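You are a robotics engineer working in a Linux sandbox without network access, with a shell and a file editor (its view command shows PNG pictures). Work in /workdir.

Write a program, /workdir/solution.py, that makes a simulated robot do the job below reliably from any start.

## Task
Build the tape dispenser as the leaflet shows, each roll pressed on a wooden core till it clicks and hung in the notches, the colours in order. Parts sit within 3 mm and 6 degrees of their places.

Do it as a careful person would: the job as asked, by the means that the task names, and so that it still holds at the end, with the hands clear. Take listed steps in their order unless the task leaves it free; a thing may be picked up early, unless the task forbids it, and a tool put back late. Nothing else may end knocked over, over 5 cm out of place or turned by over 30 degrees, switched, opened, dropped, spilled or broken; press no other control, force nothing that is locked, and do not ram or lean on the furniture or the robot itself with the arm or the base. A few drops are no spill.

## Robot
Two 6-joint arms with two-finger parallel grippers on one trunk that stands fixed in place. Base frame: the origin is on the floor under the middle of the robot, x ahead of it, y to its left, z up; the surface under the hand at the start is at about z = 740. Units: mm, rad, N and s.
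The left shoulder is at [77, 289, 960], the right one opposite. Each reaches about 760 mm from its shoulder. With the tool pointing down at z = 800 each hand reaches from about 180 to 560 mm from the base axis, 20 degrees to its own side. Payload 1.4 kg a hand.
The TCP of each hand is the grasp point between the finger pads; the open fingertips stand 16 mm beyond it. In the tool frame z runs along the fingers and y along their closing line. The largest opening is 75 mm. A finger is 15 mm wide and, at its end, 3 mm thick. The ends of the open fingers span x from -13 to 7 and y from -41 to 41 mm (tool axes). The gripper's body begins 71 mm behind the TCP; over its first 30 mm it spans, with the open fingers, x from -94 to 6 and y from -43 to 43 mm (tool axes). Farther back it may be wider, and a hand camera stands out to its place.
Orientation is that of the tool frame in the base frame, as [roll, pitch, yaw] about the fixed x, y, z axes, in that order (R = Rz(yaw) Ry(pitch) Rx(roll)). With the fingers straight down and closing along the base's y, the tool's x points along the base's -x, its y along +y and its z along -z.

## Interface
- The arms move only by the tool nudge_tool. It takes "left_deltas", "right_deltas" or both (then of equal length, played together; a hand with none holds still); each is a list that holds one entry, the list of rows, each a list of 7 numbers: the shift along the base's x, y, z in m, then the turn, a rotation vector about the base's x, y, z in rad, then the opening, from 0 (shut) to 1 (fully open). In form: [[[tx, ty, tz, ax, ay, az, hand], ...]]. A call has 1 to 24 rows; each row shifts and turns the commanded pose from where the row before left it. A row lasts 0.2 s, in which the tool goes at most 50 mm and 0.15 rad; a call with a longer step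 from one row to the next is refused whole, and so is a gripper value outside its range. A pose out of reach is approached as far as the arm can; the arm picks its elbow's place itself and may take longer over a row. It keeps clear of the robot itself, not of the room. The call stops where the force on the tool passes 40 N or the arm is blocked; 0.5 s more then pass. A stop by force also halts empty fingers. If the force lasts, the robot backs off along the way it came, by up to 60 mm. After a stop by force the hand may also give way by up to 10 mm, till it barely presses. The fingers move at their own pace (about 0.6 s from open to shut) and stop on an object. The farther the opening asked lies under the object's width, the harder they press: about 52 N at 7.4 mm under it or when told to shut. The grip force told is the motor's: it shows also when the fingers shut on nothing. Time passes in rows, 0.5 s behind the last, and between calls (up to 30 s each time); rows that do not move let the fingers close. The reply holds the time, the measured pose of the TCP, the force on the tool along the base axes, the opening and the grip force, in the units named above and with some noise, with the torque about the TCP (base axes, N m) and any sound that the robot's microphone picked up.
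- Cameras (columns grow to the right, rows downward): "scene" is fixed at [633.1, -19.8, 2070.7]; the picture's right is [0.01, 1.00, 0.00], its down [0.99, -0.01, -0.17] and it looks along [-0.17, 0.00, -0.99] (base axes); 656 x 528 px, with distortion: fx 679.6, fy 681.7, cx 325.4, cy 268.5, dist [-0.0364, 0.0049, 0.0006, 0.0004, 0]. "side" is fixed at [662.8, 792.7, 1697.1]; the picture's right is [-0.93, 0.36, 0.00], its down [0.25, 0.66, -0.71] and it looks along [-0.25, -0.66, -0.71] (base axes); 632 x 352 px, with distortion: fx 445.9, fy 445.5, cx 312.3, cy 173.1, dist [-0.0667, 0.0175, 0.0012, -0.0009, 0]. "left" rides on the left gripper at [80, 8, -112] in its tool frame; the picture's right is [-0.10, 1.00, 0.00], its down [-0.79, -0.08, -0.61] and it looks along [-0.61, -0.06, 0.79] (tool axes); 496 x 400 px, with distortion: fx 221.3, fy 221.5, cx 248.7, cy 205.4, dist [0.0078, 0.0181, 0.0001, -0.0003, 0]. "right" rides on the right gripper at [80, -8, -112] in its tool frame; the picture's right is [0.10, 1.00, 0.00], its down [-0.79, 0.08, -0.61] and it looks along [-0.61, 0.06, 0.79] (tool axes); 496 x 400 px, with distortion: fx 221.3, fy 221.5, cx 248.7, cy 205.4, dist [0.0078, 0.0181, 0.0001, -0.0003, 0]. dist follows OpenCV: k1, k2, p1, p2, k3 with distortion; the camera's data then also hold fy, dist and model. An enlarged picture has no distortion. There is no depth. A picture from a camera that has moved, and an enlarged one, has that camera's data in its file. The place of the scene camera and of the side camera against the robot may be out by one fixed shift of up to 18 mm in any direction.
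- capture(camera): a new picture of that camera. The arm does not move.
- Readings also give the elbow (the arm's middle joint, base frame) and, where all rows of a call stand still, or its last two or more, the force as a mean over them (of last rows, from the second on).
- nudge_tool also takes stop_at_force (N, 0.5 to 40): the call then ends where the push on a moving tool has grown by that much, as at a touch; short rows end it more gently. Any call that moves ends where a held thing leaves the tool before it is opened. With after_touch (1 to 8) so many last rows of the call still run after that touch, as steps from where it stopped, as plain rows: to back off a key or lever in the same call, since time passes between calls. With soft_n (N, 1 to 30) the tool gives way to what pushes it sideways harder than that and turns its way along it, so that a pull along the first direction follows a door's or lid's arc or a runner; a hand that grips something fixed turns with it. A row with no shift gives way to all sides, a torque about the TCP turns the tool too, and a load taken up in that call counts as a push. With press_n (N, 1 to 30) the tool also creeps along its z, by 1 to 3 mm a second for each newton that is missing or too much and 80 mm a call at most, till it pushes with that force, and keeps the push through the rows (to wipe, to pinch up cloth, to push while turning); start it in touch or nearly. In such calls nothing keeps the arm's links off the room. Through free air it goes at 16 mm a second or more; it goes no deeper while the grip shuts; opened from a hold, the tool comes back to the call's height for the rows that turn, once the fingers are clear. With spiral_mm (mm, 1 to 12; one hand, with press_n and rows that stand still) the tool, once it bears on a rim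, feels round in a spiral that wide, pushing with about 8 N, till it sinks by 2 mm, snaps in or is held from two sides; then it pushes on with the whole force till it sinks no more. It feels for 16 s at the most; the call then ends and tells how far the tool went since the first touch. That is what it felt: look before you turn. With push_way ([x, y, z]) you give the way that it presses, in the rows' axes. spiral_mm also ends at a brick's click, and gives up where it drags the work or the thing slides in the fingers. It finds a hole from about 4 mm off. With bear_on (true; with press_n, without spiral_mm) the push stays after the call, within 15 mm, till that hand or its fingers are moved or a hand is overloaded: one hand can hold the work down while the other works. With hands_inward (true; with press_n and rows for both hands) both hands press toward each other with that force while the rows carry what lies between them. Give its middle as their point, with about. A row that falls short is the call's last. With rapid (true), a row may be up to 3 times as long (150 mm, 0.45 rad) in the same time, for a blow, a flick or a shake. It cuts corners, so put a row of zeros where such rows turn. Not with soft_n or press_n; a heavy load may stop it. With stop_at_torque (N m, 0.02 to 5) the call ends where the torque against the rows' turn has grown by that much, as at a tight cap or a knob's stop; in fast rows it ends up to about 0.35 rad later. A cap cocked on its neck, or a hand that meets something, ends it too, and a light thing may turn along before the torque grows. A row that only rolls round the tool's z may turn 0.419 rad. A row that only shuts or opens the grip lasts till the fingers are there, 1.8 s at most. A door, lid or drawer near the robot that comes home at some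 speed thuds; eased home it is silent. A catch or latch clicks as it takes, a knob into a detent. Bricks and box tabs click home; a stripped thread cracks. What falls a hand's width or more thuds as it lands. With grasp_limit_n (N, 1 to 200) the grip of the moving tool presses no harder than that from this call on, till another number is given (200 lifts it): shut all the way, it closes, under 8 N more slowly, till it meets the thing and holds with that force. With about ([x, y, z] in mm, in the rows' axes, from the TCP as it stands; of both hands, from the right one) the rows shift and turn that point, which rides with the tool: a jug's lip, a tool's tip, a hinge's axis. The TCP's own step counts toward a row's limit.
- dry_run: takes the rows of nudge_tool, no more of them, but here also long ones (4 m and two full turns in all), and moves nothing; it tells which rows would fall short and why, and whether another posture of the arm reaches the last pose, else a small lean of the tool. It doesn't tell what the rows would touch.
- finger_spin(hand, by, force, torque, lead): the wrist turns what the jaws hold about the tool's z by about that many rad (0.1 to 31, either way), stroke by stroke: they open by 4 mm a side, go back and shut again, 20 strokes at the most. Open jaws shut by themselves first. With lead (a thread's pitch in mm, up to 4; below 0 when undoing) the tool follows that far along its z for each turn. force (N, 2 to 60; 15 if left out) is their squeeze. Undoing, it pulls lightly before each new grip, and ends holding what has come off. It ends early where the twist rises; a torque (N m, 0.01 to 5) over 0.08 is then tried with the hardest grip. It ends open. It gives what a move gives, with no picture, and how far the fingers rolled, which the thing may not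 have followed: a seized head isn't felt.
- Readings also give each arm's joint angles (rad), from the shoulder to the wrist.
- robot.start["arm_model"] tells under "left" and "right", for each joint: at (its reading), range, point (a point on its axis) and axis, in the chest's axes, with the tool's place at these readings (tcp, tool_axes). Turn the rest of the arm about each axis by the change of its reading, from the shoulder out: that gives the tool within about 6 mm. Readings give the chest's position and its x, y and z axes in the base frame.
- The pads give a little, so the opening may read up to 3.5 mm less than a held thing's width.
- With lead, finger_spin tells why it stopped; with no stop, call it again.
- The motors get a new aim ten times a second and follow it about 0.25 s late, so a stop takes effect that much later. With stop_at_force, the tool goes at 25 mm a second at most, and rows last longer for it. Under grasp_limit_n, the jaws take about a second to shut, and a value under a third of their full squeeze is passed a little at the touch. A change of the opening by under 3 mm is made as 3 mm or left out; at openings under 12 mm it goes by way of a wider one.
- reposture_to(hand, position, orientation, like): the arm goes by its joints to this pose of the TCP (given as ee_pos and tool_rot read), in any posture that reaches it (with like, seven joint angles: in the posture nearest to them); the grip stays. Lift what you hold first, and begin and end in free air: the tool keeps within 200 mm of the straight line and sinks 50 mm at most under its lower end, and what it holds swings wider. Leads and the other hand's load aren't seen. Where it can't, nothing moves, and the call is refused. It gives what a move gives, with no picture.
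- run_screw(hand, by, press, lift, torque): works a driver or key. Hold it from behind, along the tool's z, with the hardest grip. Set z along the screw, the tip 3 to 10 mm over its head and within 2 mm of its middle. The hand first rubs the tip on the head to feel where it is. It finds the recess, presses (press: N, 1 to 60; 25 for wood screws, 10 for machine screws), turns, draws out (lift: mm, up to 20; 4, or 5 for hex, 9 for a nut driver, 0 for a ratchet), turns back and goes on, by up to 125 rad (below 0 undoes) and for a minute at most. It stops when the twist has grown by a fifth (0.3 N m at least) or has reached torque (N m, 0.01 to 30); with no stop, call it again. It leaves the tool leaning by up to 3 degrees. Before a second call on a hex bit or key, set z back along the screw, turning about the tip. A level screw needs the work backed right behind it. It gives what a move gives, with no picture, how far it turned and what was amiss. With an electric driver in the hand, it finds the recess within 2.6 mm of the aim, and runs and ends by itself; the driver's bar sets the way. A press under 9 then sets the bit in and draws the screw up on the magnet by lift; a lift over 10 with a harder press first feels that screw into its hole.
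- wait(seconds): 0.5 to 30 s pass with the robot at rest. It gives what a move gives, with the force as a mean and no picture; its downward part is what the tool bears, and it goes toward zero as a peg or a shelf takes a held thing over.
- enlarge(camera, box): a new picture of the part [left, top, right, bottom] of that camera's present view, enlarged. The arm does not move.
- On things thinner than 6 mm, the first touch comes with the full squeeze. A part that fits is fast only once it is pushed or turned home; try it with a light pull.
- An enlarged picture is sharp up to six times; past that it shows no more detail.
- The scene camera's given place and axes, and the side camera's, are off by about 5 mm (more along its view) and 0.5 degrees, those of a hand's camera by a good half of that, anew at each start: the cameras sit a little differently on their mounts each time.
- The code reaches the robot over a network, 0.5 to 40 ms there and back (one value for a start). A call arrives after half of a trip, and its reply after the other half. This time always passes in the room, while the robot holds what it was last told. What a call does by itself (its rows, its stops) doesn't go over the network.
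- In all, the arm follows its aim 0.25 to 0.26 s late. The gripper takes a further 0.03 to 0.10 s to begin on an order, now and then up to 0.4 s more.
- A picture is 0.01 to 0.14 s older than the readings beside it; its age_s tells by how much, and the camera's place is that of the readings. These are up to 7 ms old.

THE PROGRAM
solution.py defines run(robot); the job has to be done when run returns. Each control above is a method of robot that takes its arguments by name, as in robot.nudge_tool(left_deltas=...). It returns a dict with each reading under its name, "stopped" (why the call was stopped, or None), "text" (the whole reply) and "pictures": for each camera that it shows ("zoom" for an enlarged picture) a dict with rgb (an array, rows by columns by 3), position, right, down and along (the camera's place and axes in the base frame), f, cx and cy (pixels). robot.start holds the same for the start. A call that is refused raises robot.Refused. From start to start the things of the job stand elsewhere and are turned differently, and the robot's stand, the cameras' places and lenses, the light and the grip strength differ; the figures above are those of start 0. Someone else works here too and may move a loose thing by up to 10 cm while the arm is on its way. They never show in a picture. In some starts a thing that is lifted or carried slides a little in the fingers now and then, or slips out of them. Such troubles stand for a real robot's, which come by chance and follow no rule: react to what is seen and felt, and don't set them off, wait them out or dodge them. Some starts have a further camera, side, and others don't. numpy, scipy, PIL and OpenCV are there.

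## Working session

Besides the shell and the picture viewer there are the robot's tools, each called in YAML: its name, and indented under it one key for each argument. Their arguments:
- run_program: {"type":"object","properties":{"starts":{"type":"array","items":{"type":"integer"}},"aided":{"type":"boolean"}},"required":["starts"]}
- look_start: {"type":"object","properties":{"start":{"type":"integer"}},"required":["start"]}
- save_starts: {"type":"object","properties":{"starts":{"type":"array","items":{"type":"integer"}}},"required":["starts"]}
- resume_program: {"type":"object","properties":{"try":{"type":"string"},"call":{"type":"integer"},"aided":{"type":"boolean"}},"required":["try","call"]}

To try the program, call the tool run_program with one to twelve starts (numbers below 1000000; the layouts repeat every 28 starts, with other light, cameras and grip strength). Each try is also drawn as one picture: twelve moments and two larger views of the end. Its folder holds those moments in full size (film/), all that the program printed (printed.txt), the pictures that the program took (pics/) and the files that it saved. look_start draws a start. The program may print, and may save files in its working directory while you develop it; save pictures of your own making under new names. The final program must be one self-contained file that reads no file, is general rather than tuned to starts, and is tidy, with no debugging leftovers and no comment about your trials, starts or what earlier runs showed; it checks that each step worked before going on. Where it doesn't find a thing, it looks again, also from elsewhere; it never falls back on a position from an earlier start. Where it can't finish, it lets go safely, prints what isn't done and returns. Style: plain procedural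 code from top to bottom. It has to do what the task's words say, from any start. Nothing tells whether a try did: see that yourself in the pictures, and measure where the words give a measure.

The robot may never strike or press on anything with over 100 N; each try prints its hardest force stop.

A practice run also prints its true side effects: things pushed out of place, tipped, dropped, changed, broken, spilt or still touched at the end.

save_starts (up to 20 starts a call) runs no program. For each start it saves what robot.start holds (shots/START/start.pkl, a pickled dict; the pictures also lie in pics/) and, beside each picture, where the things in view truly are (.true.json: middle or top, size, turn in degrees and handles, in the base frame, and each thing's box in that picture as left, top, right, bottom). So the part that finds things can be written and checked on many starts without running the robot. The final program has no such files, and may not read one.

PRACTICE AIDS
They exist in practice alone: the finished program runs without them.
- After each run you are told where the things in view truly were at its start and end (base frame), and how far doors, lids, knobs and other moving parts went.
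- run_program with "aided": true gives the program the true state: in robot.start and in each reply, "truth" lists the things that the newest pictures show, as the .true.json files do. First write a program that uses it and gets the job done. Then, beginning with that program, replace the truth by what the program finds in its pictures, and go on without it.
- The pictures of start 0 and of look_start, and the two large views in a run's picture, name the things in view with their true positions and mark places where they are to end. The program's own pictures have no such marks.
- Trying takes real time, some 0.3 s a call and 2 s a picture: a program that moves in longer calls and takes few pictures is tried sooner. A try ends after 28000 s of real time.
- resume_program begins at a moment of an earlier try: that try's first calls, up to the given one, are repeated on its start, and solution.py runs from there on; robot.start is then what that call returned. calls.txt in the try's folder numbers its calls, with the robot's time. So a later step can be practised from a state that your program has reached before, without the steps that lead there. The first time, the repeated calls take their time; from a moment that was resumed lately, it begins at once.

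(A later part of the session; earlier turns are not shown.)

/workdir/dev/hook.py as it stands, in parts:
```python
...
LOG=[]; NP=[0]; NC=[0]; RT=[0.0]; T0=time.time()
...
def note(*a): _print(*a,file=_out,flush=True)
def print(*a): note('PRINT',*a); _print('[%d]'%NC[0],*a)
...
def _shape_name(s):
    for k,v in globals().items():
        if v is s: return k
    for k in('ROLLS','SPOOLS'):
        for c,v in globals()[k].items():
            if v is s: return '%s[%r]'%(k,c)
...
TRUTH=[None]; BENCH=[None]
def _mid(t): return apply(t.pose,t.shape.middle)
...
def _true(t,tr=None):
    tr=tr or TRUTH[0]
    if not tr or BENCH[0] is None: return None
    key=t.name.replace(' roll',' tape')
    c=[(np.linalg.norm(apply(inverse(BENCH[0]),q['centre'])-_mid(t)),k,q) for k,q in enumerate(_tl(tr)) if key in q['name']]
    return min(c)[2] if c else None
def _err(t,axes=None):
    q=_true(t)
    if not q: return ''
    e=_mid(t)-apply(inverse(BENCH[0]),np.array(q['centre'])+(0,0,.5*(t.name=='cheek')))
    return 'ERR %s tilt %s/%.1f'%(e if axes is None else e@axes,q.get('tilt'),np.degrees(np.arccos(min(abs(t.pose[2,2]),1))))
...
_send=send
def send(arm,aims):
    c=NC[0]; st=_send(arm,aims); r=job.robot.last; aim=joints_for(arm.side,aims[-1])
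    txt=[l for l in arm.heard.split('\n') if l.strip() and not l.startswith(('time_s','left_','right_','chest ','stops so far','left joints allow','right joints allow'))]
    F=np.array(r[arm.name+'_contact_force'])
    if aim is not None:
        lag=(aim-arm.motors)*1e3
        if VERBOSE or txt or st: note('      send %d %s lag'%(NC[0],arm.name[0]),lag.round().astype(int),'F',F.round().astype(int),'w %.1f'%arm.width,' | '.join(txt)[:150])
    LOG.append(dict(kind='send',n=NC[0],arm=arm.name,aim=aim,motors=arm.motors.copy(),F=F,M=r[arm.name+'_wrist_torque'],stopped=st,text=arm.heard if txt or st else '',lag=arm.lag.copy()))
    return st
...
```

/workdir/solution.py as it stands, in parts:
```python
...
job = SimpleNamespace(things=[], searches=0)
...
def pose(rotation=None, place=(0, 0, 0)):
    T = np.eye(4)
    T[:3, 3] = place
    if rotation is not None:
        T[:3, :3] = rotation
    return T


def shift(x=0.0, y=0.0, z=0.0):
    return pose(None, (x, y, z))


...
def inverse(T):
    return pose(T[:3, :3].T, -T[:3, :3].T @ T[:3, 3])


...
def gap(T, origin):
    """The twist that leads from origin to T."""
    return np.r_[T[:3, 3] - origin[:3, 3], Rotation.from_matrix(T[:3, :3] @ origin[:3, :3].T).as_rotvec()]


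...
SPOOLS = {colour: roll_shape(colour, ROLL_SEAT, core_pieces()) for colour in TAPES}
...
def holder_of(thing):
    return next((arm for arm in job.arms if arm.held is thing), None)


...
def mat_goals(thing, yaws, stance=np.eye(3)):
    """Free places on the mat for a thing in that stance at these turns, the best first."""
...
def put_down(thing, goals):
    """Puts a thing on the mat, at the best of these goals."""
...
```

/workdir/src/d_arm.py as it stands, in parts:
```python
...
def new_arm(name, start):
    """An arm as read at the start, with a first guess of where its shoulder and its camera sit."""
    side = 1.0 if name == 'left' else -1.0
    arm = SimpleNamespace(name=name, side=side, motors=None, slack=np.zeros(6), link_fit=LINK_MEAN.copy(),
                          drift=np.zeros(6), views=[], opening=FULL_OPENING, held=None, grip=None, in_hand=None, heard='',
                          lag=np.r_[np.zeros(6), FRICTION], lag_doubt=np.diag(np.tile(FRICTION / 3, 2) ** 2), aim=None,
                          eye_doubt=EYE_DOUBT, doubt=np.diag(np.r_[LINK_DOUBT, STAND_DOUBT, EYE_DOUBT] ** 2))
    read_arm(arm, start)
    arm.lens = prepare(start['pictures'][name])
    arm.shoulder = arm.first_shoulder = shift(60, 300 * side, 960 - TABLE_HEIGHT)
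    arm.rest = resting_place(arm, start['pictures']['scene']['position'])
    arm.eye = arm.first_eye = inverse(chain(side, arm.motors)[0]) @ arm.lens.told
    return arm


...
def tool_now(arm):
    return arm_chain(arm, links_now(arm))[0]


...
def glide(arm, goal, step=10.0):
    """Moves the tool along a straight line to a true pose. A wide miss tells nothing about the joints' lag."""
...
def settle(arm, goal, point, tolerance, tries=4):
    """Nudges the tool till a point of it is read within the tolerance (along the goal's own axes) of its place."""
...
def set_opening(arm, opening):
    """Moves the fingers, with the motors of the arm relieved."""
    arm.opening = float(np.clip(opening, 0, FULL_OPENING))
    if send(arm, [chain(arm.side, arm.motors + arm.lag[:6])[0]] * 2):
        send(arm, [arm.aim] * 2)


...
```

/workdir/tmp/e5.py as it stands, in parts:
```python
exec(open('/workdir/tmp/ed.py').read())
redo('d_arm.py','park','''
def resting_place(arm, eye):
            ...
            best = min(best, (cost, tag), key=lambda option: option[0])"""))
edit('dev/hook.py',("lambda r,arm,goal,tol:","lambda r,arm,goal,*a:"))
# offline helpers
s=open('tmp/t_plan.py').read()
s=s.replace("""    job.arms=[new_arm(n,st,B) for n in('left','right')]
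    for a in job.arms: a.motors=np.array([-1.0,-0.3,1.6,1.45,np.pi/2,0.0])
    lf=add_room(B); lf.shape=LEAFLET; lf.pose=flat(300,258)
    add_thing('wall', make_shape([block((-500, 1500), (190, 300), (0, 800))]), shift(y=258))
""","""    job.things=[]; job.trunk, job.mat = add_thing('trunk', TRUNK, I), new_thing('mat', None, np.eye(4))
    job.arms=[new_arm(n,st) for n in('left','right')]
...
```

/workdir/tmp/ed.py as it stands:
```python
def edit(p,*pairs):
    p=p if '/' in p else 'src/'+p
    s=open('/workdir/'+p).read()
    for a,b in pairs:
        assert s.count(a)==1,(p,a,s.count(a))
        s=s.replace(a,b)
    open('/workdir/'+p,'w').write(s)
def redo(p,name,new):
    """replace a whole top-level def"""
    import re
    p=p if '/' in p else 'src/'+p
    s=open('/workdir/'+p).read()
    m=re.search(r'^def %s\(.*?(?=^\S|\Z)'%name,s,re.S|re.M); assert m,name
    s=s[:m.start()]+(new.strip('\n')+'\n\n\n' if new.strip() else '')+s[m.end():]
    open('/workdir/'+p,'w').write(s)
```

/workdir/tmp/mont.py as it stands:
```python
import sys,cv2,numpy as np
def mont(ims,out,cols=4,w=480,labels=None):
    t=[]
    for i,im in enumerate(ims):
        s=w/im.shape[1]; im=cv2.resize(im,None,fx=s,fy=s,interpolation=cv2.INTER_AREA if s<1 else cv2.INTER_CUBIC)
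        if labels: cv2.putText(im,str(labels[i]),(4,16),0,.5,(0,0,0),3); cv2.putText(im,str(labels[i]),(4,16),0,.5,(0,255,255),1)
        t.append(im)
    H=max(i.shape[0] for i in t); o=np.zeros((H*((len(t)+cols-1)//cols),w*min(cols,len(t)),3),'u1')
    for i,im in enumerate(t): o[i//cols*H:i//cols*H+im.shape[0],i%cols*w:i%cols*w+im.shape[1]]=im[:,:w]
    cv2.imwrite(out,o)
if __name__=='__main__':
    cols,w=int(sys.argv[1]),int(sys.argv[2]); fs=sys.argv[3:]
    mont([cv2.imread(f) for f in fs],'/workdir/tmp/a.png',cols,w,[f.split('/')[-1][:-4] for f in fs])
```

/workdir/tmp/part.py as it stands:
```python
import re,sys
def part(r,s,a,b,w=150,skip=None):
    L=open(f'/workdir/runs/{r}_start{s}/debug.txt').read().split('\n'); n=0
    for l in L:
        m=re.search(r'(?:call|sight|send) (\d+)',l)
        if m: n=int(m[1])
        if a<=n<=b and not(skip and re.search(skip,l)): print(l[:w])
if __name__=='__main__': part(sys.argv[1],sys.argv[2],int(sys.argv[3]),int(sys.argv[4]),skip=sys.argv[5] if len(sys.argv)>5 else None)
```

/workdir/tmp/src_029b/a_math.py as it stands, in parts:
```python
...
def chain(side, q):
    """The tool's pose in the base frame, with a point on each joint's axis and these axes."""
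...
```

```bash
cd /workdir; grep -n -B9 -A9 "not in the right" runs/031_start250/debug.txt | cut -c1-200; cat > tmp/lags.py <<'EOF'
exec(open('/workdir/tmp/lib.py').read())
L=pickle.load(open(f'/workdir/runs/{sys.argv[1]}_start{sys.argv[2]}/log.pkl','rb')); prev={}
for e in L:
    if e['kind']=='send':
        if int(sys.argv[3])<=e['n']<=int(sys.argv[4]) and e['aim'] is not None and e['arm'] in prev:
            print(e['n'],e['arm'][0],'moved',((e['motors']-prev[e['arm']])*1e3).round().astype(int)[1:4],'aim-read',((e['aim']-e['motors'])*1e3).round().astype(int)[1:4],'est off',(e['lag'][1:4]*1e3).round(1),'fr',(e['lag'][7:10]*1e3).round(1),'F',e['F'].round())
        prev[e['arm']]=e['motors']
EOF
python tmp/lags.py 031 225 150 215
```

```text
20- -> None
21-fit_part cheek  (call 55, t 134, real 277)
22-place_base   (call 55, t 134, real 277)
23-put_down base  (call 55, t 134, real 304)
24-  pick base right  (call 55, t 134, real 304)
25-    sight 58 right n=1623 jump [0.8 -0.2 -0.3 | -0.1 -0.2 -0.0] tcp [305.3 145.1  74.6] w 54.1
26-      fit base 0.87/788 [0.2 -0.0 -0.1 | -0.0 -0.0 0.0] +- [0.1 0.1 0.1] ERR [ 0.09 -0.6  -0.09] tilt 0/0.1
27-    sight 60 right n=1538 jump [-0.6 0.3 0.5 | 0.1 0.1 0.0] tcp [304.1 144.9  61.2] w 54.1
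28-      fit base 0.86/763 [0.0 0.0 -0.1 | -0.0 -0.0 -0.0] +- [0.1 0.1 0.1] ERR [ 0.06 -0.6  -0.17] tilt 0/0.1
29:PRINT mishap: the base is not in the right hand
30-look_again   (call 66, t 179, real 325)
31-search   (call 75, t 194, real 339)
32-fit_part cheek  (call 75, t 194, real 342)
33-place_base   (call 75, t 194, real 342)
34-put_down base  (call 75, t 194, real 354)
35-  pick base right  (call 75, t 194, real 355)
36-    sight 80 right n=1604 jump [-0.1 0.5 0.6 | 0.0 0.1 -0.1] tcp [308.5 144.5  76.8] w 54.5
37-      fit base 0.87/795 [0.1 -0.1 -0.1 | -0.0 -0.0 -0.0] +- [0.1 0.1 0.1] ERR [ 0.25 -0.48 -0.1 ] tilt 0/0.1
38-    sight 82 right n=1473 jump [0.3 -0.3 -0.6 | -0.0 -0.1 0.0] tcp [308.7 144.6  59.9] w 54.5
150 l moved [ 13   7 -26] aim-read [11  8 -9] est off [-8.1  3.8 -2.7] fr [19.3  8.8  7.7] F [-1.  2.  2.]
151 l moved [-17  -6  18] aim-read [-27  -7   6] est off [-8.4  3.4 -2.6] fr [19.   8.5  7.7] F [-2.  2. -3.]
152 l moved [ 19   1 -23] aim-read [ 9  3 -4] est off [-8.4  3.3 -2.6] fr [19.   8.6  7.7] F [-2.  3.  1.]
154 l moved [ 23   8 -35] aim-read [31 19 19] est off [-8.9  3.3 -2.3] fr [18.5  8.6  7.5] F [-1. -1.  6.]
155 l moved [-3  0  4] aim-read [-6  3 -6] est off [-8.9  3.3 -2.3] fr [18.5  8.6  7.5] F [ 4. -3. -0.]
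156 l moved [-106  -22  126] aim-read [-28  -7   9] est off [-8.9  3.3 -2.3] fr [18.5  8.6  7.5] F [-0. -0. -2.]
158 l moved [  0   1 -11] aim-read [-9  2  9] est off [-9.1  3.2 -2.1] fr [18.7  8.6  7.6] F [-1.  1. -0.]
159 l moved [ 370 -697  392] aim-read [-9 19 -2] est off [-9.1  3.2 -2.1] fr [18.7  8.6  7.6] F [ 4. -2.  0.]
161 l moved [  7  22 -39] aim-read [  5  30 -22] est off [-11.9   3.9  -1.7] fr [16.1  8.   8.1] F [ 0. -0.  1.]
163 l moved [ 14  25 -28] aim-read [  4  17 -11] est off [-9.8  4.6 -1.8] fr [18.1  9.3  8.3] F [ 2. -1.  1.]
164 l moved [ 43  10 -58] aim-read [  6  20 -12] est off [-10.6   4.7  -1.8] fr [17.3  9.2  8.2] F [ 1. -1.  1.]
165 l moved [-3 -1  3] aim-read [-28  22 -14] est off [-10.4   5.   -1.7] fr [17.6  9.5  8.2] F [ 3.  0. -1.]
166 l moved [  4  18 -13] aim-read [ 5  5 -1] est off [-9.2  5.3 -1.8] fr [16.2  9.9  8.3] F [-5.  3.  0.]
167 l moved [ -7 -25  23] aim-read [-22  10  -7] est off [-10.2   5.1  -1.6] fr [15.1  9.6  8. ] F [-1.  1. -1.]
168 l moved [  7  28 -24] aim-read [3 1 1] est off [-8.3  5.6 -2. ] fr [13.4  8.3  7.4] F [-5.  2.  1.]
169 l moved [-74 -42 120] aim-read [-33   3   5] est off [-9.5  5.2 -1.8] fr [12.1  8.   7.2] F [-0. -1. -2.]
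171 l moved [-1539   848  1239] aim-read [-4 -1 15] est off [-11.8   5.3  -1.6] fr [14.2  8.3  7.6] F [1. 3. 4.]
178 l moved [0 0 0] aim-read [-8  4 -1] est off [-7.5  3.8 -0.9] fr [10.4  7.9  7.8] F [0. 1. 2.]
180 l moved [ 1521  -860 -1232] aim-read [11 -2 -7] est off [-7.5  3.8 -0.9] fr [10.4  7.9  7.8] F [-13.   5.   0.]
182 l moved [ 40  21 -30] aim-read [  6  10 -18] est off [-3.9  4.6 -0.7] fr [14.1  6.9  7.4] F [-6.  2.  1.]
184 l moved [ 11   0 -14] aim-read [  3  12 -22] est off [-4.8  3.6 -1.5] fr [12.9  4.8  8.1] F [-8.  2.  1.]
185 l moved [  1 -12 -10] aim-read [-26  22 -13] est off [-5.4  3.1 -2.1] fr [12.2  3.6  8.7] F [ 5. -3. -0.]
186 l moved [ 0  9 -4] aim-read [-27  15  -8] est off [-6.4  4.  -1.9] fr [12.7  4.4  8.4] F [ 8. -3. -1.]
187 l moved [ 38  14 -54] aim-read [  8  15 -12] est off [-8.1  4.4 -1.6] fr [14.1  4.8  8.1] F [-3.  1.  1.]
188 l moved [10 -1 -3] aim-read [ 0 17 -9] est off [-7.2  4.7 -1.7] fr [15.2  5.3  8.1] F [ 7. -3.  0.]
189 l moved [-6 17 -4] aim-read [-27   0   3] est off [-8.3  5.1 -1.5] fr [14.3  5.4  7.9] F [13. -4. -3.]
190 l moved [ -6 -23  13] aim-read [-25  11  -2] est off [-10.3   4.7  -1.4] fr [16.5  5.2  7.8] F [14. -4. -3.]
191 l moved [  7  28 -26] aim-read [ 3 -6  8] est off [-9.   5.4 -1.6] fr [15.4  3.9  7.5] F [-5.  4.  2.]
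192 l moved [-80 -31 115] aim-read [-30  -2  10] est off [-10.5   5.2  -1.2] fr [13.9  3.7  7.2] F [-2. -1. -2.]
194 l moved [-1536   838  1248] aim-read [-5 -6 17] est off [-12.2   4.9  -1. ] fr [15.5  4.3  7.5] F [ 0. -1. -1.]
201 l moved [0 0 0] aim-read [-8  3  0] est off [-7.9  3.2 -0.1] fr [11.7  4.   7.8] F [-0.  1.  1.]
203 l moved [ 1522  -855 -1225] aim-read [ 14 -10  -7] est off [-7.9  3.2 -0.1] fr [11.7  4.   7.8] F [-7.  2.  1.]
205 l moved [ 41  10 -47] aim-read [ 5 11 -7] est off [-4.9  2.4 -0.3] fr [14.5  4.8  8.2] F [-2.  1.  2.]
207 l moved [ 13   4 -19] aim-read [0 9 0] est off [-6.   2.8 -0.1] fr [13.5  4.7  8. ] F [ 2. -2.  1.]
208 l moved [ 29  16 -54] aim-read [14  6 -4] est off [-7.4  3.4  0.3] fr [12.2  4.9  7.4] F [0. 0. 1.]
209 l moved [ 9 -3  1] aim-read [9 0 9] est off [-5.8  3.4  0.4] fr [13.8  5.5  7.4] F [ 6. -2.  2.]
210 l moved [ 1 11  6] aim-read [-6  0  5] est off [-5.6  3.9  0.7] fr [14.   4.8  7.7] F [ 3. -1. -0.]
211 l moved [ -2 -23  -6] aim-read [-3 13 -5] est off [-5.3  3.1  0.2] fr [14.2  3.9  6.7] F [-11.   4.   2.]
213 l moved [ 3 13  2] aim-read [7 8 0] est off [-5.3  3.1  0.2] fr [14.2  3.9  6.7] F [2. 0. 0.]
214 l moved [-3  7 -9] aim-read [-3 -4  9] est off [-5.5  3.1  0.1] fr [14.   3.8  6.7] F [-1.  0. -1.]
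215 l moved [-77 -29 117] aim-read [-22 -17  14] est off [-5.5  3.1  0.1] fr [14.   3.8  6.7] F [ 2. -1. -3.]
```

```bash
cd /workdir; sed -n 56,70p runs/031_start250/calls.txt | cut -c1-260; ls runs/031_start250 runs/031_start250/pics | head -30; python - <<'EOF'
import pickle,numpy as np
exec(open('/workdir/tmp/lib.py').read())
L=pickle.load(open('/workdir/runs/031_start250/log.pkl','rb'))
for e in L:
    if e['kind']=='send' and 60<=e['n']<=68: print(e['n'],chain(-1,e['motors'])[0][:3,3],e['F'],e['stopped'],e['text'][-300:])
EOF
sed -n 38,44p runs/031_start250/debug.txt | cut -c1-200
```

```text
56 165.3 s nudge_tool
57 168.5 s nudge_tool
58 168.5 s enlarge
59 170.1 s nudge_tool
60 170.1 s enlarge
61 171.6 s nudge_tool
62 173.5 s nudge_tool
63 174.8 s nudge_tool
64 176.2 s nudge_tool
65 178.5 s nudge_tool
66 179.2 s reposture_to
67 184.9 s nudge_tool
68 190.3 s nudge_tool
69 194.4 s nudge_tool
70 194.4 s enlarge
runs/031_start250:
calls.txt
debug.txt
film
film.png
log.pkl
pics
printed.txt
solution.py

runs/031_start250/pics:
000_left.json
000_left.png
000_right.json
000_right.png
000_scene.json
000_scene.png
000_side.json
000_side.png
009_scene.json
009_scene.png
010_zoom.json
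010_zoom.png
011_zoom.json
011_zoom.png
012_zoom.json
012_zoom.png
013_zoom.json
013_zoom.png
014_zoom.json
61 [445.02  -8.29 799.69] [0.4 0.4 1.6] False 
62 [445.1   -6.59 773.32] [0.2 0.1 1.9] False 
63 [443.8   -7.31 772.  ] [ 4.1  2.8 -0.1] False 
64 [443.83  -8.2  771.4 ] [-2.2 -2.3 -0.4] False 
    sight 82 right n=1473 jump [0.3 -0.3 -0.6 | -0.0 -0.1 0.0] tcp [308.7 144.6  59.9] w 54.5
      fit base 0.85/763 [0.0 0.0 -0.1 | -0.0 -0.0 -0.0] +- [0.1 0.1 0.1] ERR [ 0.23 -0.46 -0.17] tilt 0/0.1
      glide 50 q3 1.21 miss [3.6 -0.2 -11.2 | -0.2 -1.2 -0.1]
    sight 88 right n=1162 jump [-0.1 -0.1 0.3 | -0.0 0.0 0.0] tcp [311.9 144.8  66.6] w 46.2
      fit base 0.81/665 [-0.4 0.0 0.3 | -0.0 -0.0 0.1] +- [0.1 0.1 0.2] ERR [0.3  0.25 0.07] tilt 1/1.3
      fit base 0.81/665 [-0.4 0.0 0.3 | -0.0 -0.0 0.1] +- [0.1 0.1 0.2] ERR [0.29 0.25 0.08] tilt 1/1.3
      hold [0.1 0.0 1.1 | -0.0 0.2 0.1] ERR [0.3  0.25 0.07] tilt 1/1.3 
```

```bash
cd /workdir; cat mk.sh; cat > /tmp/e1.py <<'EOF'
exec(open('/workdir/tmp/ed.py').read())
redo('d_arm.py','settle','''def settle(arm, goal, point, tolerance):
    """Nudges the tool till a point of it is read near its place; the tolerance, along the goal's axes, widens as it goes."""
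    for widening in np.linspace(1, 3, 9):
        x = gap(inverse(goal) @ tool_now(arm) @ shift(*point), shift(*point))
        if np.linalg.norm(x[:3] / tolerance) < widening and np.linalg.norm(x[3:]) < 0.015 * widening:
            break
        glide(arm, goal)
''')
edit('dev/hook.py',("""    c=NC[0]; st=_send(arm,aims); r=job.robot.last;""","""    c=NC[0]
    try: st=_send(arm,aims)
    except Trouble:
        note('      send %d TROUBLE'%NC[0],'w %.1f'%arm.width,[l for l in arm.heard.split('\\n') if 'stopped' in l or 'heard' in l],'tcp',tool_now(arm)[:3,3].round()); raise
    r=job.robot.last;"""))
EOF
python /tmp/e1.py; grep -n "settle(" src/*.py; cat > dev/drop.py <<'EOF'


# ---- development: let things go right after they are lifted
import os
note('cwd',os.getcwd(),os.listdir('.'))
_seed=int(abs(job.__dict__.get('x',0))); DROPPED=[]; MODE=[None]; _rng=[None]
def _key(t): return (id(t),any(t.shape is s for s in SPOOLS.values()))
def _kind(t): return 'spool' if _key(t)[1] else t.name.split()[-1]
def _drop(arm):
    DROPPED.append(_key(arm.held)); w=arm.width; name=_kind(arm.held)
    note('DROP',name,'from',_mid(arm.held).round(1),'call',NC[0]); LOG.append(dict(kind='drop',n=NC[0],name=name,pose=arm.held.pose.copy()))
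    job.robot.nudge_tool(**{arm.name+'_deltas':[[[0,0,0,0,0,0,min((w+6)/75,1)]]*3]})
    set_opening(arm,0)
    note('NOT DROPPED')
_db=draw_back
def draw_back(arm,way):
    if arm.held and _kind(arm.held) in MODE[0] and _key(arm.held) not in DROPPED:
        _db(arm,np.asarray(way)*_rng[0].uniform(.7,1)); return _drop(arm)
    return _db(arm,way)
_search=search
def search(p):
    lost=[t for t in job.things if t.lost and t.pose[:3,3].any()]
    LOG.append(dict(kind='search',n=NC[0],things=[(t.name,_shape_name(t.shape),t.pose.copy(),t.lost,t.fallen,t.on and t.on.name) for t in job.things],truth=TRUTH[0],bench=BENCH[0]))
    try: _search(p)
    finally:
        for t in lost:
            q=_true(t); note('FOUND' if not t.lost else 'LOST',t.name,'on',t.on and t.on.name,_mid(t).round(1),_err(t),q and q['yaw'])
_os=open_steps
def open_steps():
    S=_os()
    if 'cheek' in MODE[0] or 'rail' in MODE[0]: return [s for s in S if s[1] is fit_part]
    S=[s for s in S if s[1] is press_roll]
    for t in job.rolls:
        if _key(t)[1] and (t.lost or holder_of(t) or t.on is not job.mat): return [('aside',_aside,(t,))]
    return S
def _aside(t):
    put_down(t,mat_goals(t,[0.0])[:20])
_run2=run
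def run(robot):
    h=int(abs(robot.start['pictures']['scene']['position'][0])*1000); _rng[0]=np.random.default_rng(h)
    MODE[0]=MODES
    _run2(robot)
FINAL_LOOK=False
MODES=('cheek','rail')
EOF
./mk.sh dev/hook.py dev/drop.py; tail -5 solution.py
```

```text
#!/bin/bash
cd /workdir; cat src/*.py "$@" > solution.py; python -m py_compile solution.py
src/d_arm.py:256:def settle(arm, goal, point, tolerance):
src/g_hands.py:101:    settle(arm, above(26), (0, 0, FINGERTIP), (2.5, 1.2, 9))
src/g_hands.py:103:    settle(arm, above(0), (0, 0, FINGERTIP), (1.4, 1.0, 1.4))
src/g_hands.py:162:        settle(taker, thing.pose @ grip.tool, (0, 0, FINGERTIP), (1.2, 0.8, 1.2))
    h=int(abs(robot.start['pictures']['scene']['position'][0])*1000); _rng[0]=np.random.default_rng(h)
    MODE[0]=MODES
    _run2(robot)
FINAL_LOOK=False
MODES=('cheek','rail')
```

run_program:
  starts: [228,229,232,233,234,235]
  aided: true

```text
start 228: the program ran to its end; ended at 1663 s after 704 calls; force stops 0; side effects: none; picture: runs/032_start228/film.png
truly, at the start (base frame, mm): dispenser base middle [451.0, -63.0, 748.0], turned 146.0 degrees; notched cheek middle [694.0, 107.0, 772.0], turned -135.0 degrees; notched cheek middle [669.0, 82.0, 772.0], turned -135.0 degrees; notched cheek middle [643.0, 57.0, 772.0], turned -135.0 degrees; notched cheek middle [618.0, 31.0, 772.0], turned -135.0 degrees; notched cheek middle [593.0, 6.0, 772.0], turned -135.0 degrees; combed rail middle [555.0, 124.0, 757.0], turned -135.0 degrees; wooden core middle [450.0, -438.0, 754.0], turned 75.0 degrees; wooden core middle [404.0, -393.0, 754.0], turned -53.0 degrees; wooden core middle [249.0, -81.0, 754.0], turned 171.0 degrees; wooden core middle [297.0, -190.0,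 756.0], turned -140.0 degrees; red tape roll middle [281.0, -339.0, 747.0], turned -127.0 degrees; yellow tape roll middle [325.0, -113.0, 747.0], turned -134.0 degrees; green tape roll middle [233.0, -267.0, 747.0], turned -135.0 degrees; blue tape roll middle [207.0, -141.0, 747.0], turned -105.0 degrees; leaflet middle [623.0, -213.0, 873.0], turned -135.0 degrees
truly, at the end (base frame, mm): dispenser base middle [461.0, -60.0, 748.0], turned -135.0 degrees; notched cheek middle [694.0, 107.0, 772.0], turned -135.0 degrees; notched cheek middle [669.0, 82.0, 772.0], turned -135.0 degrees; notched cheek middle [655.0, 27.0, 758.0], turned -37.0 degrees; notched cheek middle [440.0, -81.0, 774.0], turned -135.0 degrees; notched cheek middle [420.0, -101.0, 774.0], turned -135.0 degrees; combed rail middle [555.0, 124.0, 757.0], turned -135.0 degrees; wooden core middle [450.0, -438.0, 754.0], turned 75.0 degrees; wooden core middle [404.0, -393.0, 754.0], turned -53.0 degrees; wooden core middle [249.0, -81.0, 754.0], turned 171.0 degrees; wooden core middle [297.0, -190.0, 756.0], turned -140.0 degrees; red tape roll middle [281.0, -339.0, 747.0], turned -127.0 degrees; yellow tape roll middle [325.0, -113.0, 747.0], turned -134.0 degrees; green tape roll middle [233.0, -267.0, 747.0], turned -135.0 degrees; blue tape roll middle [207.0, -141.0, 747.0], turned -105.0 degrees; green paper block middle [163.0, -451.0, 755.0], turned -136.0 degrees
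[92] mishap: the cheek is not in the left hand
[137] mishap: the cheek is not in the left hand
[188] mishap: the cheek is not in the left hand
[290] mishap: not found: cheek
[393] mishap: not found: cheek
[500] mishap: not found: cheek
[595] mishap: not found: cheek
[702] mishap: not found: cheek
[704] not done: setting in a cheek, setting in a cheek, setting in a cheek, setting in a rail

start 229: the program ran to its end; ended at 615 s after 358 calls; force stops 0; side effects: none; picture: runs/032_start229/film.png
truly, at the start (base frame, mm): dispenser base middle [497.0, -88.0, 748.0], turned -146.0 degrees; notched cheek middle [694.0, 108.0, 772.0], turned -135.0 degrees; notched cheek middle [669.0, 82.0, 772.0], turned -135.0 degrees; notched cheek middle [643.0, 57.0, 772.0], turned -135.0 degrees; notched cheek middle [618.0, 31.0, 772.0], turned -135.0 degrees; notched cheek middle [593.0, 6.0, 772.0], turned -135.0 degrees; combed rail middle [555.0, 124.0, 757.0], turned -135.0 degrees; wooden core middle [424.0, -214.0, 761.0], turned -135.0 degrees; wooden core middle [355.0, -307.0, 755.0], turned 157.0 degrees; wooden core middle [454.0, 65.0, 754.0], turned 180.0 degrees; wooden core middle [347.0, -95.0, 754.0], turned -152.0 degrees; red tape roll middle [458.0, -433.0, 747.0], turned -61.0 degrees; yellow tape roll middle [404.0, -15.0, 747.0], turned -170.0 degrees; green tape roll middle [209.0, -203.0, 747.0], turned -120.0 degrees; blue tape roll middle [296.0, -20.0, 747.0], turned -4.0 degrees; pink paper block middle [232.0, -404.0, 755.0], turned -136.0 degrees
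truly, at the end (base frame, mm): dispenser base middle [496.0, -87.0, 748.0], turned -146.0 degrees; notched cheek middle [544.0, -55.0, 774.0], turned -146.0 degrees; notched cheek middle [521.0, -71.0, 774.0], turned -146.0 degrees; notched cheek middle [496.0, -87.0, 774.0], turned -146.0 degrees; notched cheek middle [472.0, -103.0, 774.0], turned -146.0 degrees; notched cheek middle [449.0, -120.0, 774.0], turned -146.0 degrees; combed rail middle [478.0, -60.0, 786.0], turned -146.0 degrees; wooden core middle [424.0, -214.0, 761.0], turned -135.0 degrees; wooden core middle [355.0, -307.0, 755.0], turned 157.0 degrees; wooden core middle [454.0, 65.0, 754.0], turned 180.0 degrees; wooden core middle [347.0, -95.0, 754.0], turned -152.0 degrees; red tape roll middle [458.0, -433.0, 747.0], turned -61.0 degrees; yellow tape roll middle [404.0, -15.0, 747.0], turned -170.0 degrees; green tape roll middle [209.0, -203.0, 747.0], turned -120.0 degrees; blue tape roll middle [296.0, -20.0, 747.0], turned -4.0 degrees; green paper block middle [163.0, -451.0, 755.0], turned -136.0 degrees
[77] mishap: the cheek is not in the left hand
[123] mishap: the cheek is not in the left hand
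[174] mishap: the cheek is not in the left hand
[219] mishap: the cheek is not in the left hand
[270] mishap: the cheek is not in the left hand
[319] mishap: the rail is not in the right hand
[358] the dispenser is built

start 232: the program ran to its end; ended at 1609 s after 703 calls; force stops 0; side effects: none; picture: runs/032_start232/film.png
truly, at the start (base frame, mm): dispenser base middle [483.0, -88.0, 748.0], turned -135.0 degrees; notched cheek middle [694.0, 107.0, 772.0], turned -135.0 degrees; notched cheek middle [669.0, 82.0, 772.0], turned -135.0 degrees; notched cheek middle [643.0, 57.0, 772.0], turned -135.0 degrees; notched cheek middle [618.0, 31.0, 772.0], turned -135.0 degrees; notched cheek middle [593.0, 6.0, 772.0], turned -135.0 degrees; combed rail middle [555.0, 124.0, 757.0], turned -135.0 degrees; wooden core middle [340.0, -24.0, 754.0], turned -115.0 degrees; wooden core middle [386.0, 49.0, 754.0], turned -137.0 degrees; wooden core middle [286.0, -200.0, 756.0], turned 146.0 degrees; wooden core middle [467.0, 26.0, 754.0], turned 35.0 degrees; red tape roll middle [321.0, -359.0, 747.0], turned -178.0 degrees; yellow tape roll middle [438.0, 97.0, 747.0], turned 161.0 degrees; green tape roll middle [206.0, -249.0, 747.0], turned -131.0 degrees; blue tape roll middle [281.0, -66.0, 747.0], turned -112.0 degrees; leaflet middle [628.0, -194.0, 873.0], turned -132.0 degrees
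truly, at the end (base frame, mm): dispenser base middle [483.0, -88.0, 748.0], turned -135.0 degrees; notched cheek middle [710.0, 123.0, 756.0], turned 45.0 degrees; notched cheek middle [682.0, 102.0, 767.0], turned -135.0 degrees; notched cheek middle [483.0, -88.0, 774.0], turned -135.0 degrees; notched cheek middle [463.0, -109.0, 774.0], turned -135.0 degrees; notched cheek middle [442.0, -129.0, 774.0], turned -135.0 degrees; combed rail middle [555.0, 124.0, 757.0], turned -135.0 degrees; wooden core middle [340.0, -24.0, 754.0], turned -115.0 degrees; wooden core middle [386.0, 49.0, 754.0], turned -137.0 degrees; wooden core middle [286.0, -200.0, 756.0], turned 146.0 degrees; wooden core middle [467.0, 26.0, 754.0], turned 35.0 degrees; red tape roll middle [321.0, -359.0, 747.0], turned -178.0 degrees; yellow tape roll middle [438.0, 97.0, 747.0], turned 161.0 degrees; green tape roll middle [206.0, -249.0, 747.0], turned -131.0 degrees; blue tape roll middle [281.0, -66.0, 747.0], turned -112.0 degrees; leaflet middle [142.0, -693.0, 873.0], turned -135.0 degrees
[67] mishap: the cheek is not in the left hand
[114] mishap: the cheek is not in the left hand
[158] mishap: the cheek is not in the left hand
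[203] mishap: the cheek is not in the left hand
[307] mishap: not found: cheek
[412] mishap: not found: cheek
[506] mishap: not found: cheek
[581] mishap: not found: cheek
[701] mishap: not found: cheek
[703] not done: setting in a cheek, setting in a cheek, setting in a rail

start 233: the program ran to its end; ended at 613 s after 361 calls; force stops 0; side effects: none; picture: runs/032_start233/film.png
truly, at the start (base frame, mm): dispenser base middle [544.0, 66.0, 748.0], turned 123.0 degrees; notched cheek middle [730.0, 214.0, 772.0], turned -135.0 degrees; notched cheek middle [704.0, 188.0, 772.0], turned -135.0 degrees; notched cheek middle [679.0, 163.0, 772.0], turned -135.0 degrees; notched cheek middle [653.0, 137.0, 772.0], turned -135.0 degrees; notched cheek middle [628.0, 112.0, 772.0], turned -135.0 degrees; combed rail middle [590.0, 230.0, 757.0], turned -135.0 degrees; wooden core middle [459.0, -108.0, 761.0], turned -135.0 degrees; wooden core middle [399.0, -328.0, 754.0], turned 26.0 degrees; wooden core middle [326.0, -150.0, 754.0], turned 149.0 degrees; wooden core middle [348.0, -265.0, 754.0], turned 117.0 degrees; red tape roll middle [502.0, -44.0, 747.0], turned -46.0 degrees; yellow tape roll middle [381.0, 33.0, 747.0], turned 130.0 degrees; green tape roll middle [354.0, 114.0, 747.0], turned -18.0 degrees; blue tape roll middle [259.0, -15.0, 747.0], turned -130.0 degrees; pink paper block middle [268.0, -298.0, 755.0], turned -136.0 degrees
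truly, at the end (base frame, mm): dispenser base middle [496.0, 67.0, 748.0], turned -165.0 degrees; notched cheek middle [551.0, 83.0, 774.0], turned -165.0 degrees; notched cheek middle [523.0, 75.0, 774.0], turned -165.0 degrees; notched cheek middle [495.0, 68.0, 774.0], turned -165.0 degrees; notched cheek middle [468.0, 60.0, 774.0], turned -165.0 degrees; notched cheek middle [440.0, 52.0, 774.0], turned -165.0 degrees; combed rail middle [487.0, 100.0, 786.0], turned -165.0 degrees; wooden core middle [459.0, -108.0, 761.0], turned -135.0 degrees; wooden core middle [399.0, -328.0, 754.0], turned 26.0 degrees; wooden core middle [326.0, -150.0, 754.0], turned 149.0 degrees; wooden core middle [348.0, -265.0, 754.0], turned 117.0 degrees; red tape roll middle [502.0, -44.0, 747.0], turned -46.0 degrees; yellow tape roll middle [381.0, 33.0, 747.0], turned 130.0 degrees; green tape roll middle [354.0, 114.0, 747.0], turned -18.0 degrees; blue tape roll middle [259.0, -15.0, 747.0], turned -130.0 degrees; leaflet middle [178.0, -587.0, 873.0], turned -135.0 degrees
[91] mishap: the cheek is not in the left hand
[136] mishap: the cheek is not in the left hand
[179] mishap: the cheek is not in the left hand
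[223] mishap: the cheek is not in the left hand
[277] mishap: the cheek is not in the left hand
[325] mishap: the rail is not in the left hand
[361] the dispenser is built

start 234: the program ran to its end; ended at 569 s after 331 calls; force stops 0; side effects: none; picture: runs/032_start234/film.png
truly, at the start (base frame, mm): dispenser base middle [519.0, 19.0, 748.0], turned -95.0 degrees; notched cheek middle [515.0, 317.0, 772.0], turned -90.0 degrees; notched cheek middle [515.0, 281.0, 772.0], turned -90.0 degrees; notched cheek middle [515.0, 245.0, 772.0], turned -90.0 degrees; notched cheek middle [515.0, 209.0, 772.0], turned -90.0 degrees; notched cheek middle [515.0, 173.0, 772.0], turned -90.0 degrees; combed rail middle [405.0, 230.0, 757.0], turned -90.0 degrees; wooden core middle [550.0, -298.0, 754.0], turned 170.0 degrees; wooden core middle [411.0, 19.0, 754.0], turned 108.0 degrees; wooden core middle [559.0, -220.0, 754.0], turned 147.0 degrees; wooden core middle [398.0, 78.0, 754.0], turned 77.0 degrees; red tape roll middle [364.0, -83.0, 747.0], turned -88.0 degrees; yellow tape roll middle [335.0, 14.0, 747.0], turned -82.0 degrees; green tape roll middle [650.0, -234.0, 747.0], turned -29.0 degrees; blue tape roll middle [420.0, -211.0, 747.0], turned -56.0 degrees; leaflet middle [691.0, 40.0, 873.0], turned -90.0 degrees
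truly, at the end (base frame, mm): dispenser base middle [519.0, 19.0, 748.0], turned -95.0 degrees; notched cheek middle [525.0, 77.0, 774.0], turned -95.0 degrees; notched cheek middle [522.0, 48.0, 774.0], turned -95.0 degrees; notched cheek middle [519.0, 19.0, 774.0], turned -95.0 degrees; notched cheek middle [517.0, -10.0, 774.0], turned -95.0 degrees; notched cheek middle [514.0, -39.0, 774.0], turned -95.0 degrees; combed rail middle [486.0, 22.0, 786.0], turned -95.0 degrees; wooden core middle [550.0, -298.0, 754.0], turned 170.0 degrees; wooden core middle [411.0, 19.0, 754.0], turned 108.0 degrees; wooden core middle [559.0, -220.0, 754.0], turned 147.0 degrees; wooden core middle [398.0, 78.0, 754.0], turned 77.0 degrees; red tape roll middle [364.0, -83.0, 747.0], turned -88.0 degrees; yellow tape roll middle [335.0, 14.0, 747.0], turned -82.0 degrees; green tape roll middle [650.0, -234.0, 747.0], turned -29.0 degrees; blue tape roll middle [420.0, -211.0, 747.0], turned -56.0 degrees; orange paper block middle [385.0, -535.0, 755.0], turned -91.0 degrees
[69] mishap: the cheek is not in the left hand
[116] mishap: the cheek is not in the left hand
[156] mishap: the cheek is not in the left hand
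[210] mishap: the cheek is not in the left hand
[251] mishap: the cheek is not in the left hand
[300] mishap: the rail is not in the left hand
[331] the dispenser is built

start 235: the program ran to its end; ended at 2342 s after 1121 calls; force stops 0; side effects: none; picture: runs/032_start235/film.png
truly, at the start (base frame, mm): dispenser base middle [480.0, 84.0, 748.0], turned -125.0 degrees; notched cheek middle [730.0, 214.0, 772.0], turned -135.0 degrees; notched cheek middle [704.0, 188.0, 772.0], turned -135.0 degrees; notched cheek middle [679.0, 163.0, 772.0], turned -135.0 degrees; notched cheek middle [653.0, 137.0, 772.0], turned -135.0 degrees; notched cheek middle [628.0, 112.0, 772.0], turned -135.0 degrees; combed rail middle [590.0, 230.0, 757.0], turned -135.0 degrees; wooden core middle [332.0, -83.0, 756.0], turned 55.0 degrees; wooden core middle [533.0, -41.0, 754.0], turned 38.0 degrees; wooden core middle [542.0, 279.0, 754.0], turned 102.0 degrees; wooden core middle [470.0, -311.0, 754.0], turned 165.0 degrees; red tape roll middle [344.0, -222.0, 747.0], turned -160.0 degrees; yellow tape roll middle [384.0, 139.0, 747.0], turned -152.0 degrees; green tape roll middle [235.0, -139.0, 747.0], turned -160.0 degrees; blue tape roll middle [300.0, 3.0, 747.0], turned -157.0 degrees; pink paper block middle [268.0, -298.0, 755.0], turned -136.0 degrees
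truly, at the end (base frame, mm): dispenser base middle [479.0, 81.0, 748.0], turned -120.0 degrees; notched cheek middle [748.0, 231.0, 754.0], turned 45.0 degrees; notched cheek middle [493.0, 107.0, 774.0], turned -120.0 degrees; notched cheek middle [478.0, 81.0, 774.0], turned -120.0 degrees; notched cheek middle [464.0, 56.0, 774.0], turned -120.0 degrees; notched cheek middle [443.0, 35.0, 779.0], turned -120.0 degrees; combed rail middle [590.0, 230.0, 757.0], turned -135.0 degrees; wooden core middle [332.0, -83.0, 756.0], turned 55.0 degrees; wooden core middle [533.0, -41.0, 754.0], turned 38.0 degrees; wooden core middle [542.0, 279.0, 754.0], turned 102.0 degrees; wooden core middle [470.0, -311.0, 754.0], turned 165.0 degrees; red tape roll middle [344.0, -222.0, 747.0], turned -160.0 degrees; yellow tape roll middle [384.0, 139.0, 747.0], turned -152.0 degrees; green tape roll middle [235.0, -139.0, 747.0], turned -160.0 degrees; blue tape roll middle [300.0, 3.0, 747.0], turned -157.0 degrees; leaflet middle [178.0, -587.0, 873.0], turned -135.0 degrees
[116] mishap: the cheek does not go into the base
[285] mishap: the cheek is not in the left hand
[339] mishap: the cheek is not in the left hand
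[387] mishap: the cheek is not in the left hand
[554] mishap: the cheek is not in the left hand
[673] mishap: not found: cheek
[779] mishap: not found: cheek
[887] mishap: not found: cheek
[1007] mishap: not found: cheek
[1119] mishap: not found: cheek
[1121] not done: setting in a cheek, setting in a rail
```

```bash
cd /workdir; head -1 runs/032_start235/debug.txt; python tmp/part.py 032 235 56 290 'sight|fit |hold' | cut -c1-170 | head -120
```

```text
cwd /workdir/runs/032_start235 ['.link', 'solution.py', 'debug.txt', 'printed.txt', 'pics']
      glide 35 q3 0.89 miss [-0.1 -0.8 -9.1 | -0.7 -0.3 -0.1]
DROP cheek from [181.4 179.1  58.6] call 70
NOT DROPPED
   -> tilt 38 w 8.6 in-hand [-1.0 -0.0 -0.6 | 0.0 -0.1 -0.0]
  line_up left False  (call 73, t 200, real 373)
      glide 30 q3 1.93 miss [-1.0 2.5 8.7 | 0.8 0.3 -0.2]
      glide 18 q3 1.94 miss [-1.3 3.6 17.7 | 1.4 0.6 -0.2]
   -> [-0.7 4.0 28.2 | 1.5 0.3 -0.2]
      glide 10 q3 1.93 miss [0.2 -1.4 -5.0 | -0.6 -0.1 0.1]
  line_up left True  (call 82, t 214, real 388)
inspect left base  (call 84, t 215, real 390)
      glide 8 q3 1.82 miss [0.0 -0.8 4.6 | 0.2 0.1 0.0]
   -> [-0.4 -0.7 15.0 | 0.2 0.1 0.0]
  bear_down left 3.0  (call 96, t 242, real 415)
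   -> [-0.6 1.4 13.4 | 0.9 0.2 0.0] F [-6.  4. 12.]
  bear_down left 3.0  (call 97, t 246, real 419)
   -> [-0.5 4.4 13.3 | 1.5 0.1 -0.0] F [-3.  2. 12.]
  line_up left False  (call 99, t 250, real 423)
      glide 8 q3 1.82 miss [0.0 -0.8 4.4 | -0.1 0.0 -0.0]
      glide 4 q3 1.82 miss [-0.1 -0.5 4.5 | -0.0 0.1 -0.1]
   -> [0.0 -0.6 15.0 | 0.0 0.0 -0.0]
  bear_down left 3.0  (call 106, t 257, real 430)
   -> [0.3 1.6 13.3 | 0.7 0.0 -0.0] F [-5.  4. 17.]
  bear_down left 3.0  (call 107, t 260, real 433)
   -> [0.2 5.1 13.0 | 1.5 0.1 -0.1] F [-5.  4. 12.]
  line_up left False  (call 109, t 265, real 437)
      glide 13 q3 1.81 miss [0.2 1.6 12.6 | 0.8 0.1 -0.1]
   -> [0.6 2.0 23.0 | 0.8 -0.1 -0.1]
PRINT mishap: the cheek does not go into the base
look_again   (call 116, t 272, real 444)
search   (call 124, t 280, real 457)
fit_part cheek  (call 124, t 280, real 457)
  line_up left False  (call 124, t 280, real 457)
      glide 7 q3 1.80 miss [-0.6 1.2 4.6 | -0.0 0.1 -0.0]
      glide 5 q3 1.80 miss [-0.7 1.6 4.3 | 0.2 0.2 0.0]
      glide 5 q3 1.80 miss [-0.3 2.2 4.4 | 0.4 0.2 -0.1]
      glide 5 q3 1.80 miss [-1.1 2.2 3.8 | 0.4 0.3 0.0]
      glide 5 q3 1.80 miss [-0.5 2.7 4.4 | 0.6 0.2 -0.1]
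      glide 5 q3 1.81 miss [-0.4 2.9 4.0 | 0.7 0.2 -0.0]
      glide 5 q3 1.81 miss [-0.3 3.1 4.1 | 0.8 0.1 -0.1]
      glide 5 q3 1.81 miss [-0.1 3.2 4.2 | 0.9 0.1 -0.1]
      glide 5 q3 1.81 miss [-0.7 3.5 3.9 | 0.8 0.3 -0.1]
      glide 5 q3 1.81 miss [-0.6 3.7 3.9 | 0.9 0.2 -0.1]
      glide 5 q3 1.81 miss [-0.8 3.8 4.0 | 1.0 0.2 -0.1]
      glide 6 q3 1.81 miss [-1.0 3.9 3.9 | 1.0 0.2 -0.1]
      glide 6 q3 1.81 miss [-0.6 4.6 4.1 | 1.1 0.2 -0.1]
      glide 6 q3 1.81 miss [-0.8 4.7 4.0 | 1.2 0.2 -0.1]
      glide 6 q3 1.81 miss [-1.0 4.7 3.8 | 1.2 0.2 -0.1]
      glide 6 q3 1.81 miss [-0.8 4.7 3.8 | 1.2 0.3 -0.1]
      glide 6 q3 1.80 miss [-0.9 4.5 3.7 | 1.1 0.2 -0.2]
      glide 6 q3 1.80 miss [-0.9 4.4 3.5 | 1.1 0.2 -0.0]
      glide 6 q3 1.81 miss [-0.9 4.5 3.5 | 1.1 0.2 -0.1]
      glide 6 q3 1.80 miss [-0.7 4.5 3.6 | 1.1 0.2 -0.1]
      glide 6 q3 1.80 miss [-1.2 4.2 3.5 | 1.1 0.4 -0.1]
      glide 6 q3 1.81 miss [-1.0 4.3 3.4 | 1.1 0.3 -0.1]
      glide 6 q3 1.81 miss [-1.3 4.3 3.5 | 1.2 0.3 -0.1]
      glide 6 q3 1.80 miss [-0.9 4.5 3.4 | 1.0 0.3 -0.2]
      glide 6 q3 1.80 miss [-0.9 4.1 3.3 | 0.9 0.3 -0.1]
      glide 5 q3 1.80 miss [-0.9 4.2 3.4 | 1.0 0.3 -0.0]
      glide 5 q3 1.80 miss [-1.0 4.4 3.6 | 1.0 0.3 -0.0]
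      glide 6 q3 1.80 miss [-1.2 4.3 3.5 | 1.1 0.3 -0.0]
   -> [-0.4 5.0 13.9 | 1.1 0.1 -0.0]
  bear_down left 3.0  (call 163, t 331, real 511)
   -> [0.4 5.4 12.6 | 1.6 0.2 -0.1] F [-5.  4. 18.]
  bear_down left 3.0  (call 164, t 334, real 514)
   -> [-0.0 6.6 12.3 | 1.9 -0.1 -0.2] F [-6.  3. 18.]
      glide 11 q3 1.81 miss [0.4 -1.8 -4.4 | -0.8 -0.2 0.1]
  line_up left True  (call 166, t 339, real 518)
inspect left base  (call 168, t 341, real 520)
      glide 18 q3 2.03 miss [1.1 -6.1 -5.7 | -1.4 -0.2 0.0]
      glide 8 q3 2.03 miss [0.2 -2.2 -5.7 | -0.9 -0.1 0.0]
      glide 8 q3 2.03 miss [0.8 -3.3 -6.1 | -1.0 -0.2 -0.1]
      glide 7 q3 2.04 miss [0.4 -2.8 -6.3 | -0.7 -0.1 0.0]
      glide 5 q3 2.04 miss [0.5 -5.1 -5.4 | -1.1 -0.2 0.1]
      glide 9 q3 2.04 miss [0.4 -4.6 -6.3 | -0.9 -0.1 0.0]
      glide 6 q3 2.04 miss [0.9 -5.1 -6.3 | -0.9 -0.2 -0.0]
      glide 6 q3 2.03 miss [0.6 -4.6 -6.2 | -1.2 -0.2 0.1]
      glide 6 q3 2.04 miss [0.9 -5.6 -6.2 | -1.2 -0.2 0.0]
      glide 7 q3 2.04 miss [0.5 -5.5 -6.2 | -1.0 -0.1 0.0]
      glide 6 q3 2.04 miss [0.6 -5.6 -5.8 | -1.3 -0.1 0.0]
      glide 6 q3 2.04 miss [0.9 -6.4 -5.7 | -1.3 -0.1 -0.0]
      glide 7 q3 2.04 miss [0.8 -5.7 -6.1 | -0.9 -0.0 -0.0]
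      glide 5 q3 2.04 miss [1.0 -6.7 -5.9 | -1.3 -0.1 -0.1]
      glide 7 q3 2.04 miss [0.4 -3.7 -6.4 | -0.8 0.0 -0.1]
      glide 6 q3 2.04 miss [0.7 -5.8 -5.9 | -1.3 -0.1 -0.0]
      glide 6 q3 2.04 miss [0.9 -4.4 -5.9 | -0.9 -0.0 -0.2]
      glide 7 q3 2.04 miss [0.8 -5.3 -6.1 | -0.9 0.1 -0.1]
      glide 7 q3 2.03 miss [0.8 -4.9 -5.9 | -1.2 -0.2 0.1]
      glide 5 q3 2.05 miss [1.1 -6.3 -6.1 | -1.0 -0.2 0.1]
      glide 6 q3 2.04 miss [0.7 -5.1 -5.9 | -1.0 -0.1 0.2]
      glide 7 q3 2.04 miss [0.9 -6.0 -6.2 | -1.0 -0.2 0.1]
      glide 7 q3 2.05 miss [1.2 -6.2 -5.9 | -0.9 -0.2 0.1]
      glide 7 q3 2.03 miss [0.7 -3.5 -6.0 | -1.1 -0.2 0.1]
      glide 6 q3 2.03 miss [0.1 -2.7 -6.3 | -0.7 0.0 0.2]
      glide 5 q3 2.04 miss [0.8 -5.7 -6.4 | -1.2 -0.2 0.2]
      glide 6 q3 2.04 miss [0.5 -4.7 -6.1 | -1.0 -0.1 0.1]
      glide 6 q3 2.04 miss [0.4 -4.1 -6.5 | -0.9 -0.1 0.2]
      glide 7 q3 2.04 miss [0.7 -5.3 -6.2 | -1.0 -0.1 0.2]
   -> [-0.3 -5.9 4.2 | -1.0 0.1 0.2]
  bear_down left 3.0  (call 265, t 460, real 641)
   -> [-0.2 -1.2 2.5 | -0.5 -0.0 0.1] F [-5.  3. 12.]
  let_go left base  (call 266, t 463, real 643)
  confirm left cheek  (call 268, t 467, real 645)
fit_part cheek  (call 269, t 467, real 646)
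  pick cheek left  (call 269, t 467, real 646)
      glide 10 q3 0.90 miss [2.5 -3.9 -7.3 | -1.2 -0.7 0.2]
      glide 5 q3 0.93 miss [3.6 -5.5 -7.8 | -1.3 -0.9 0.1]
      glide 28 q3 0.96 miss [3.2 -4.4 -7.9 | -0.8 -0.6 0.1]
DROP cheek from [145.1 179.5  75.6] call 283
      send 285 TROUBLE w 0.0 [] tcp [146. 179.  91.]
PRINT mishap: the cheek is not in the left hand
look_again   (call 285, t 488, real 664)
```

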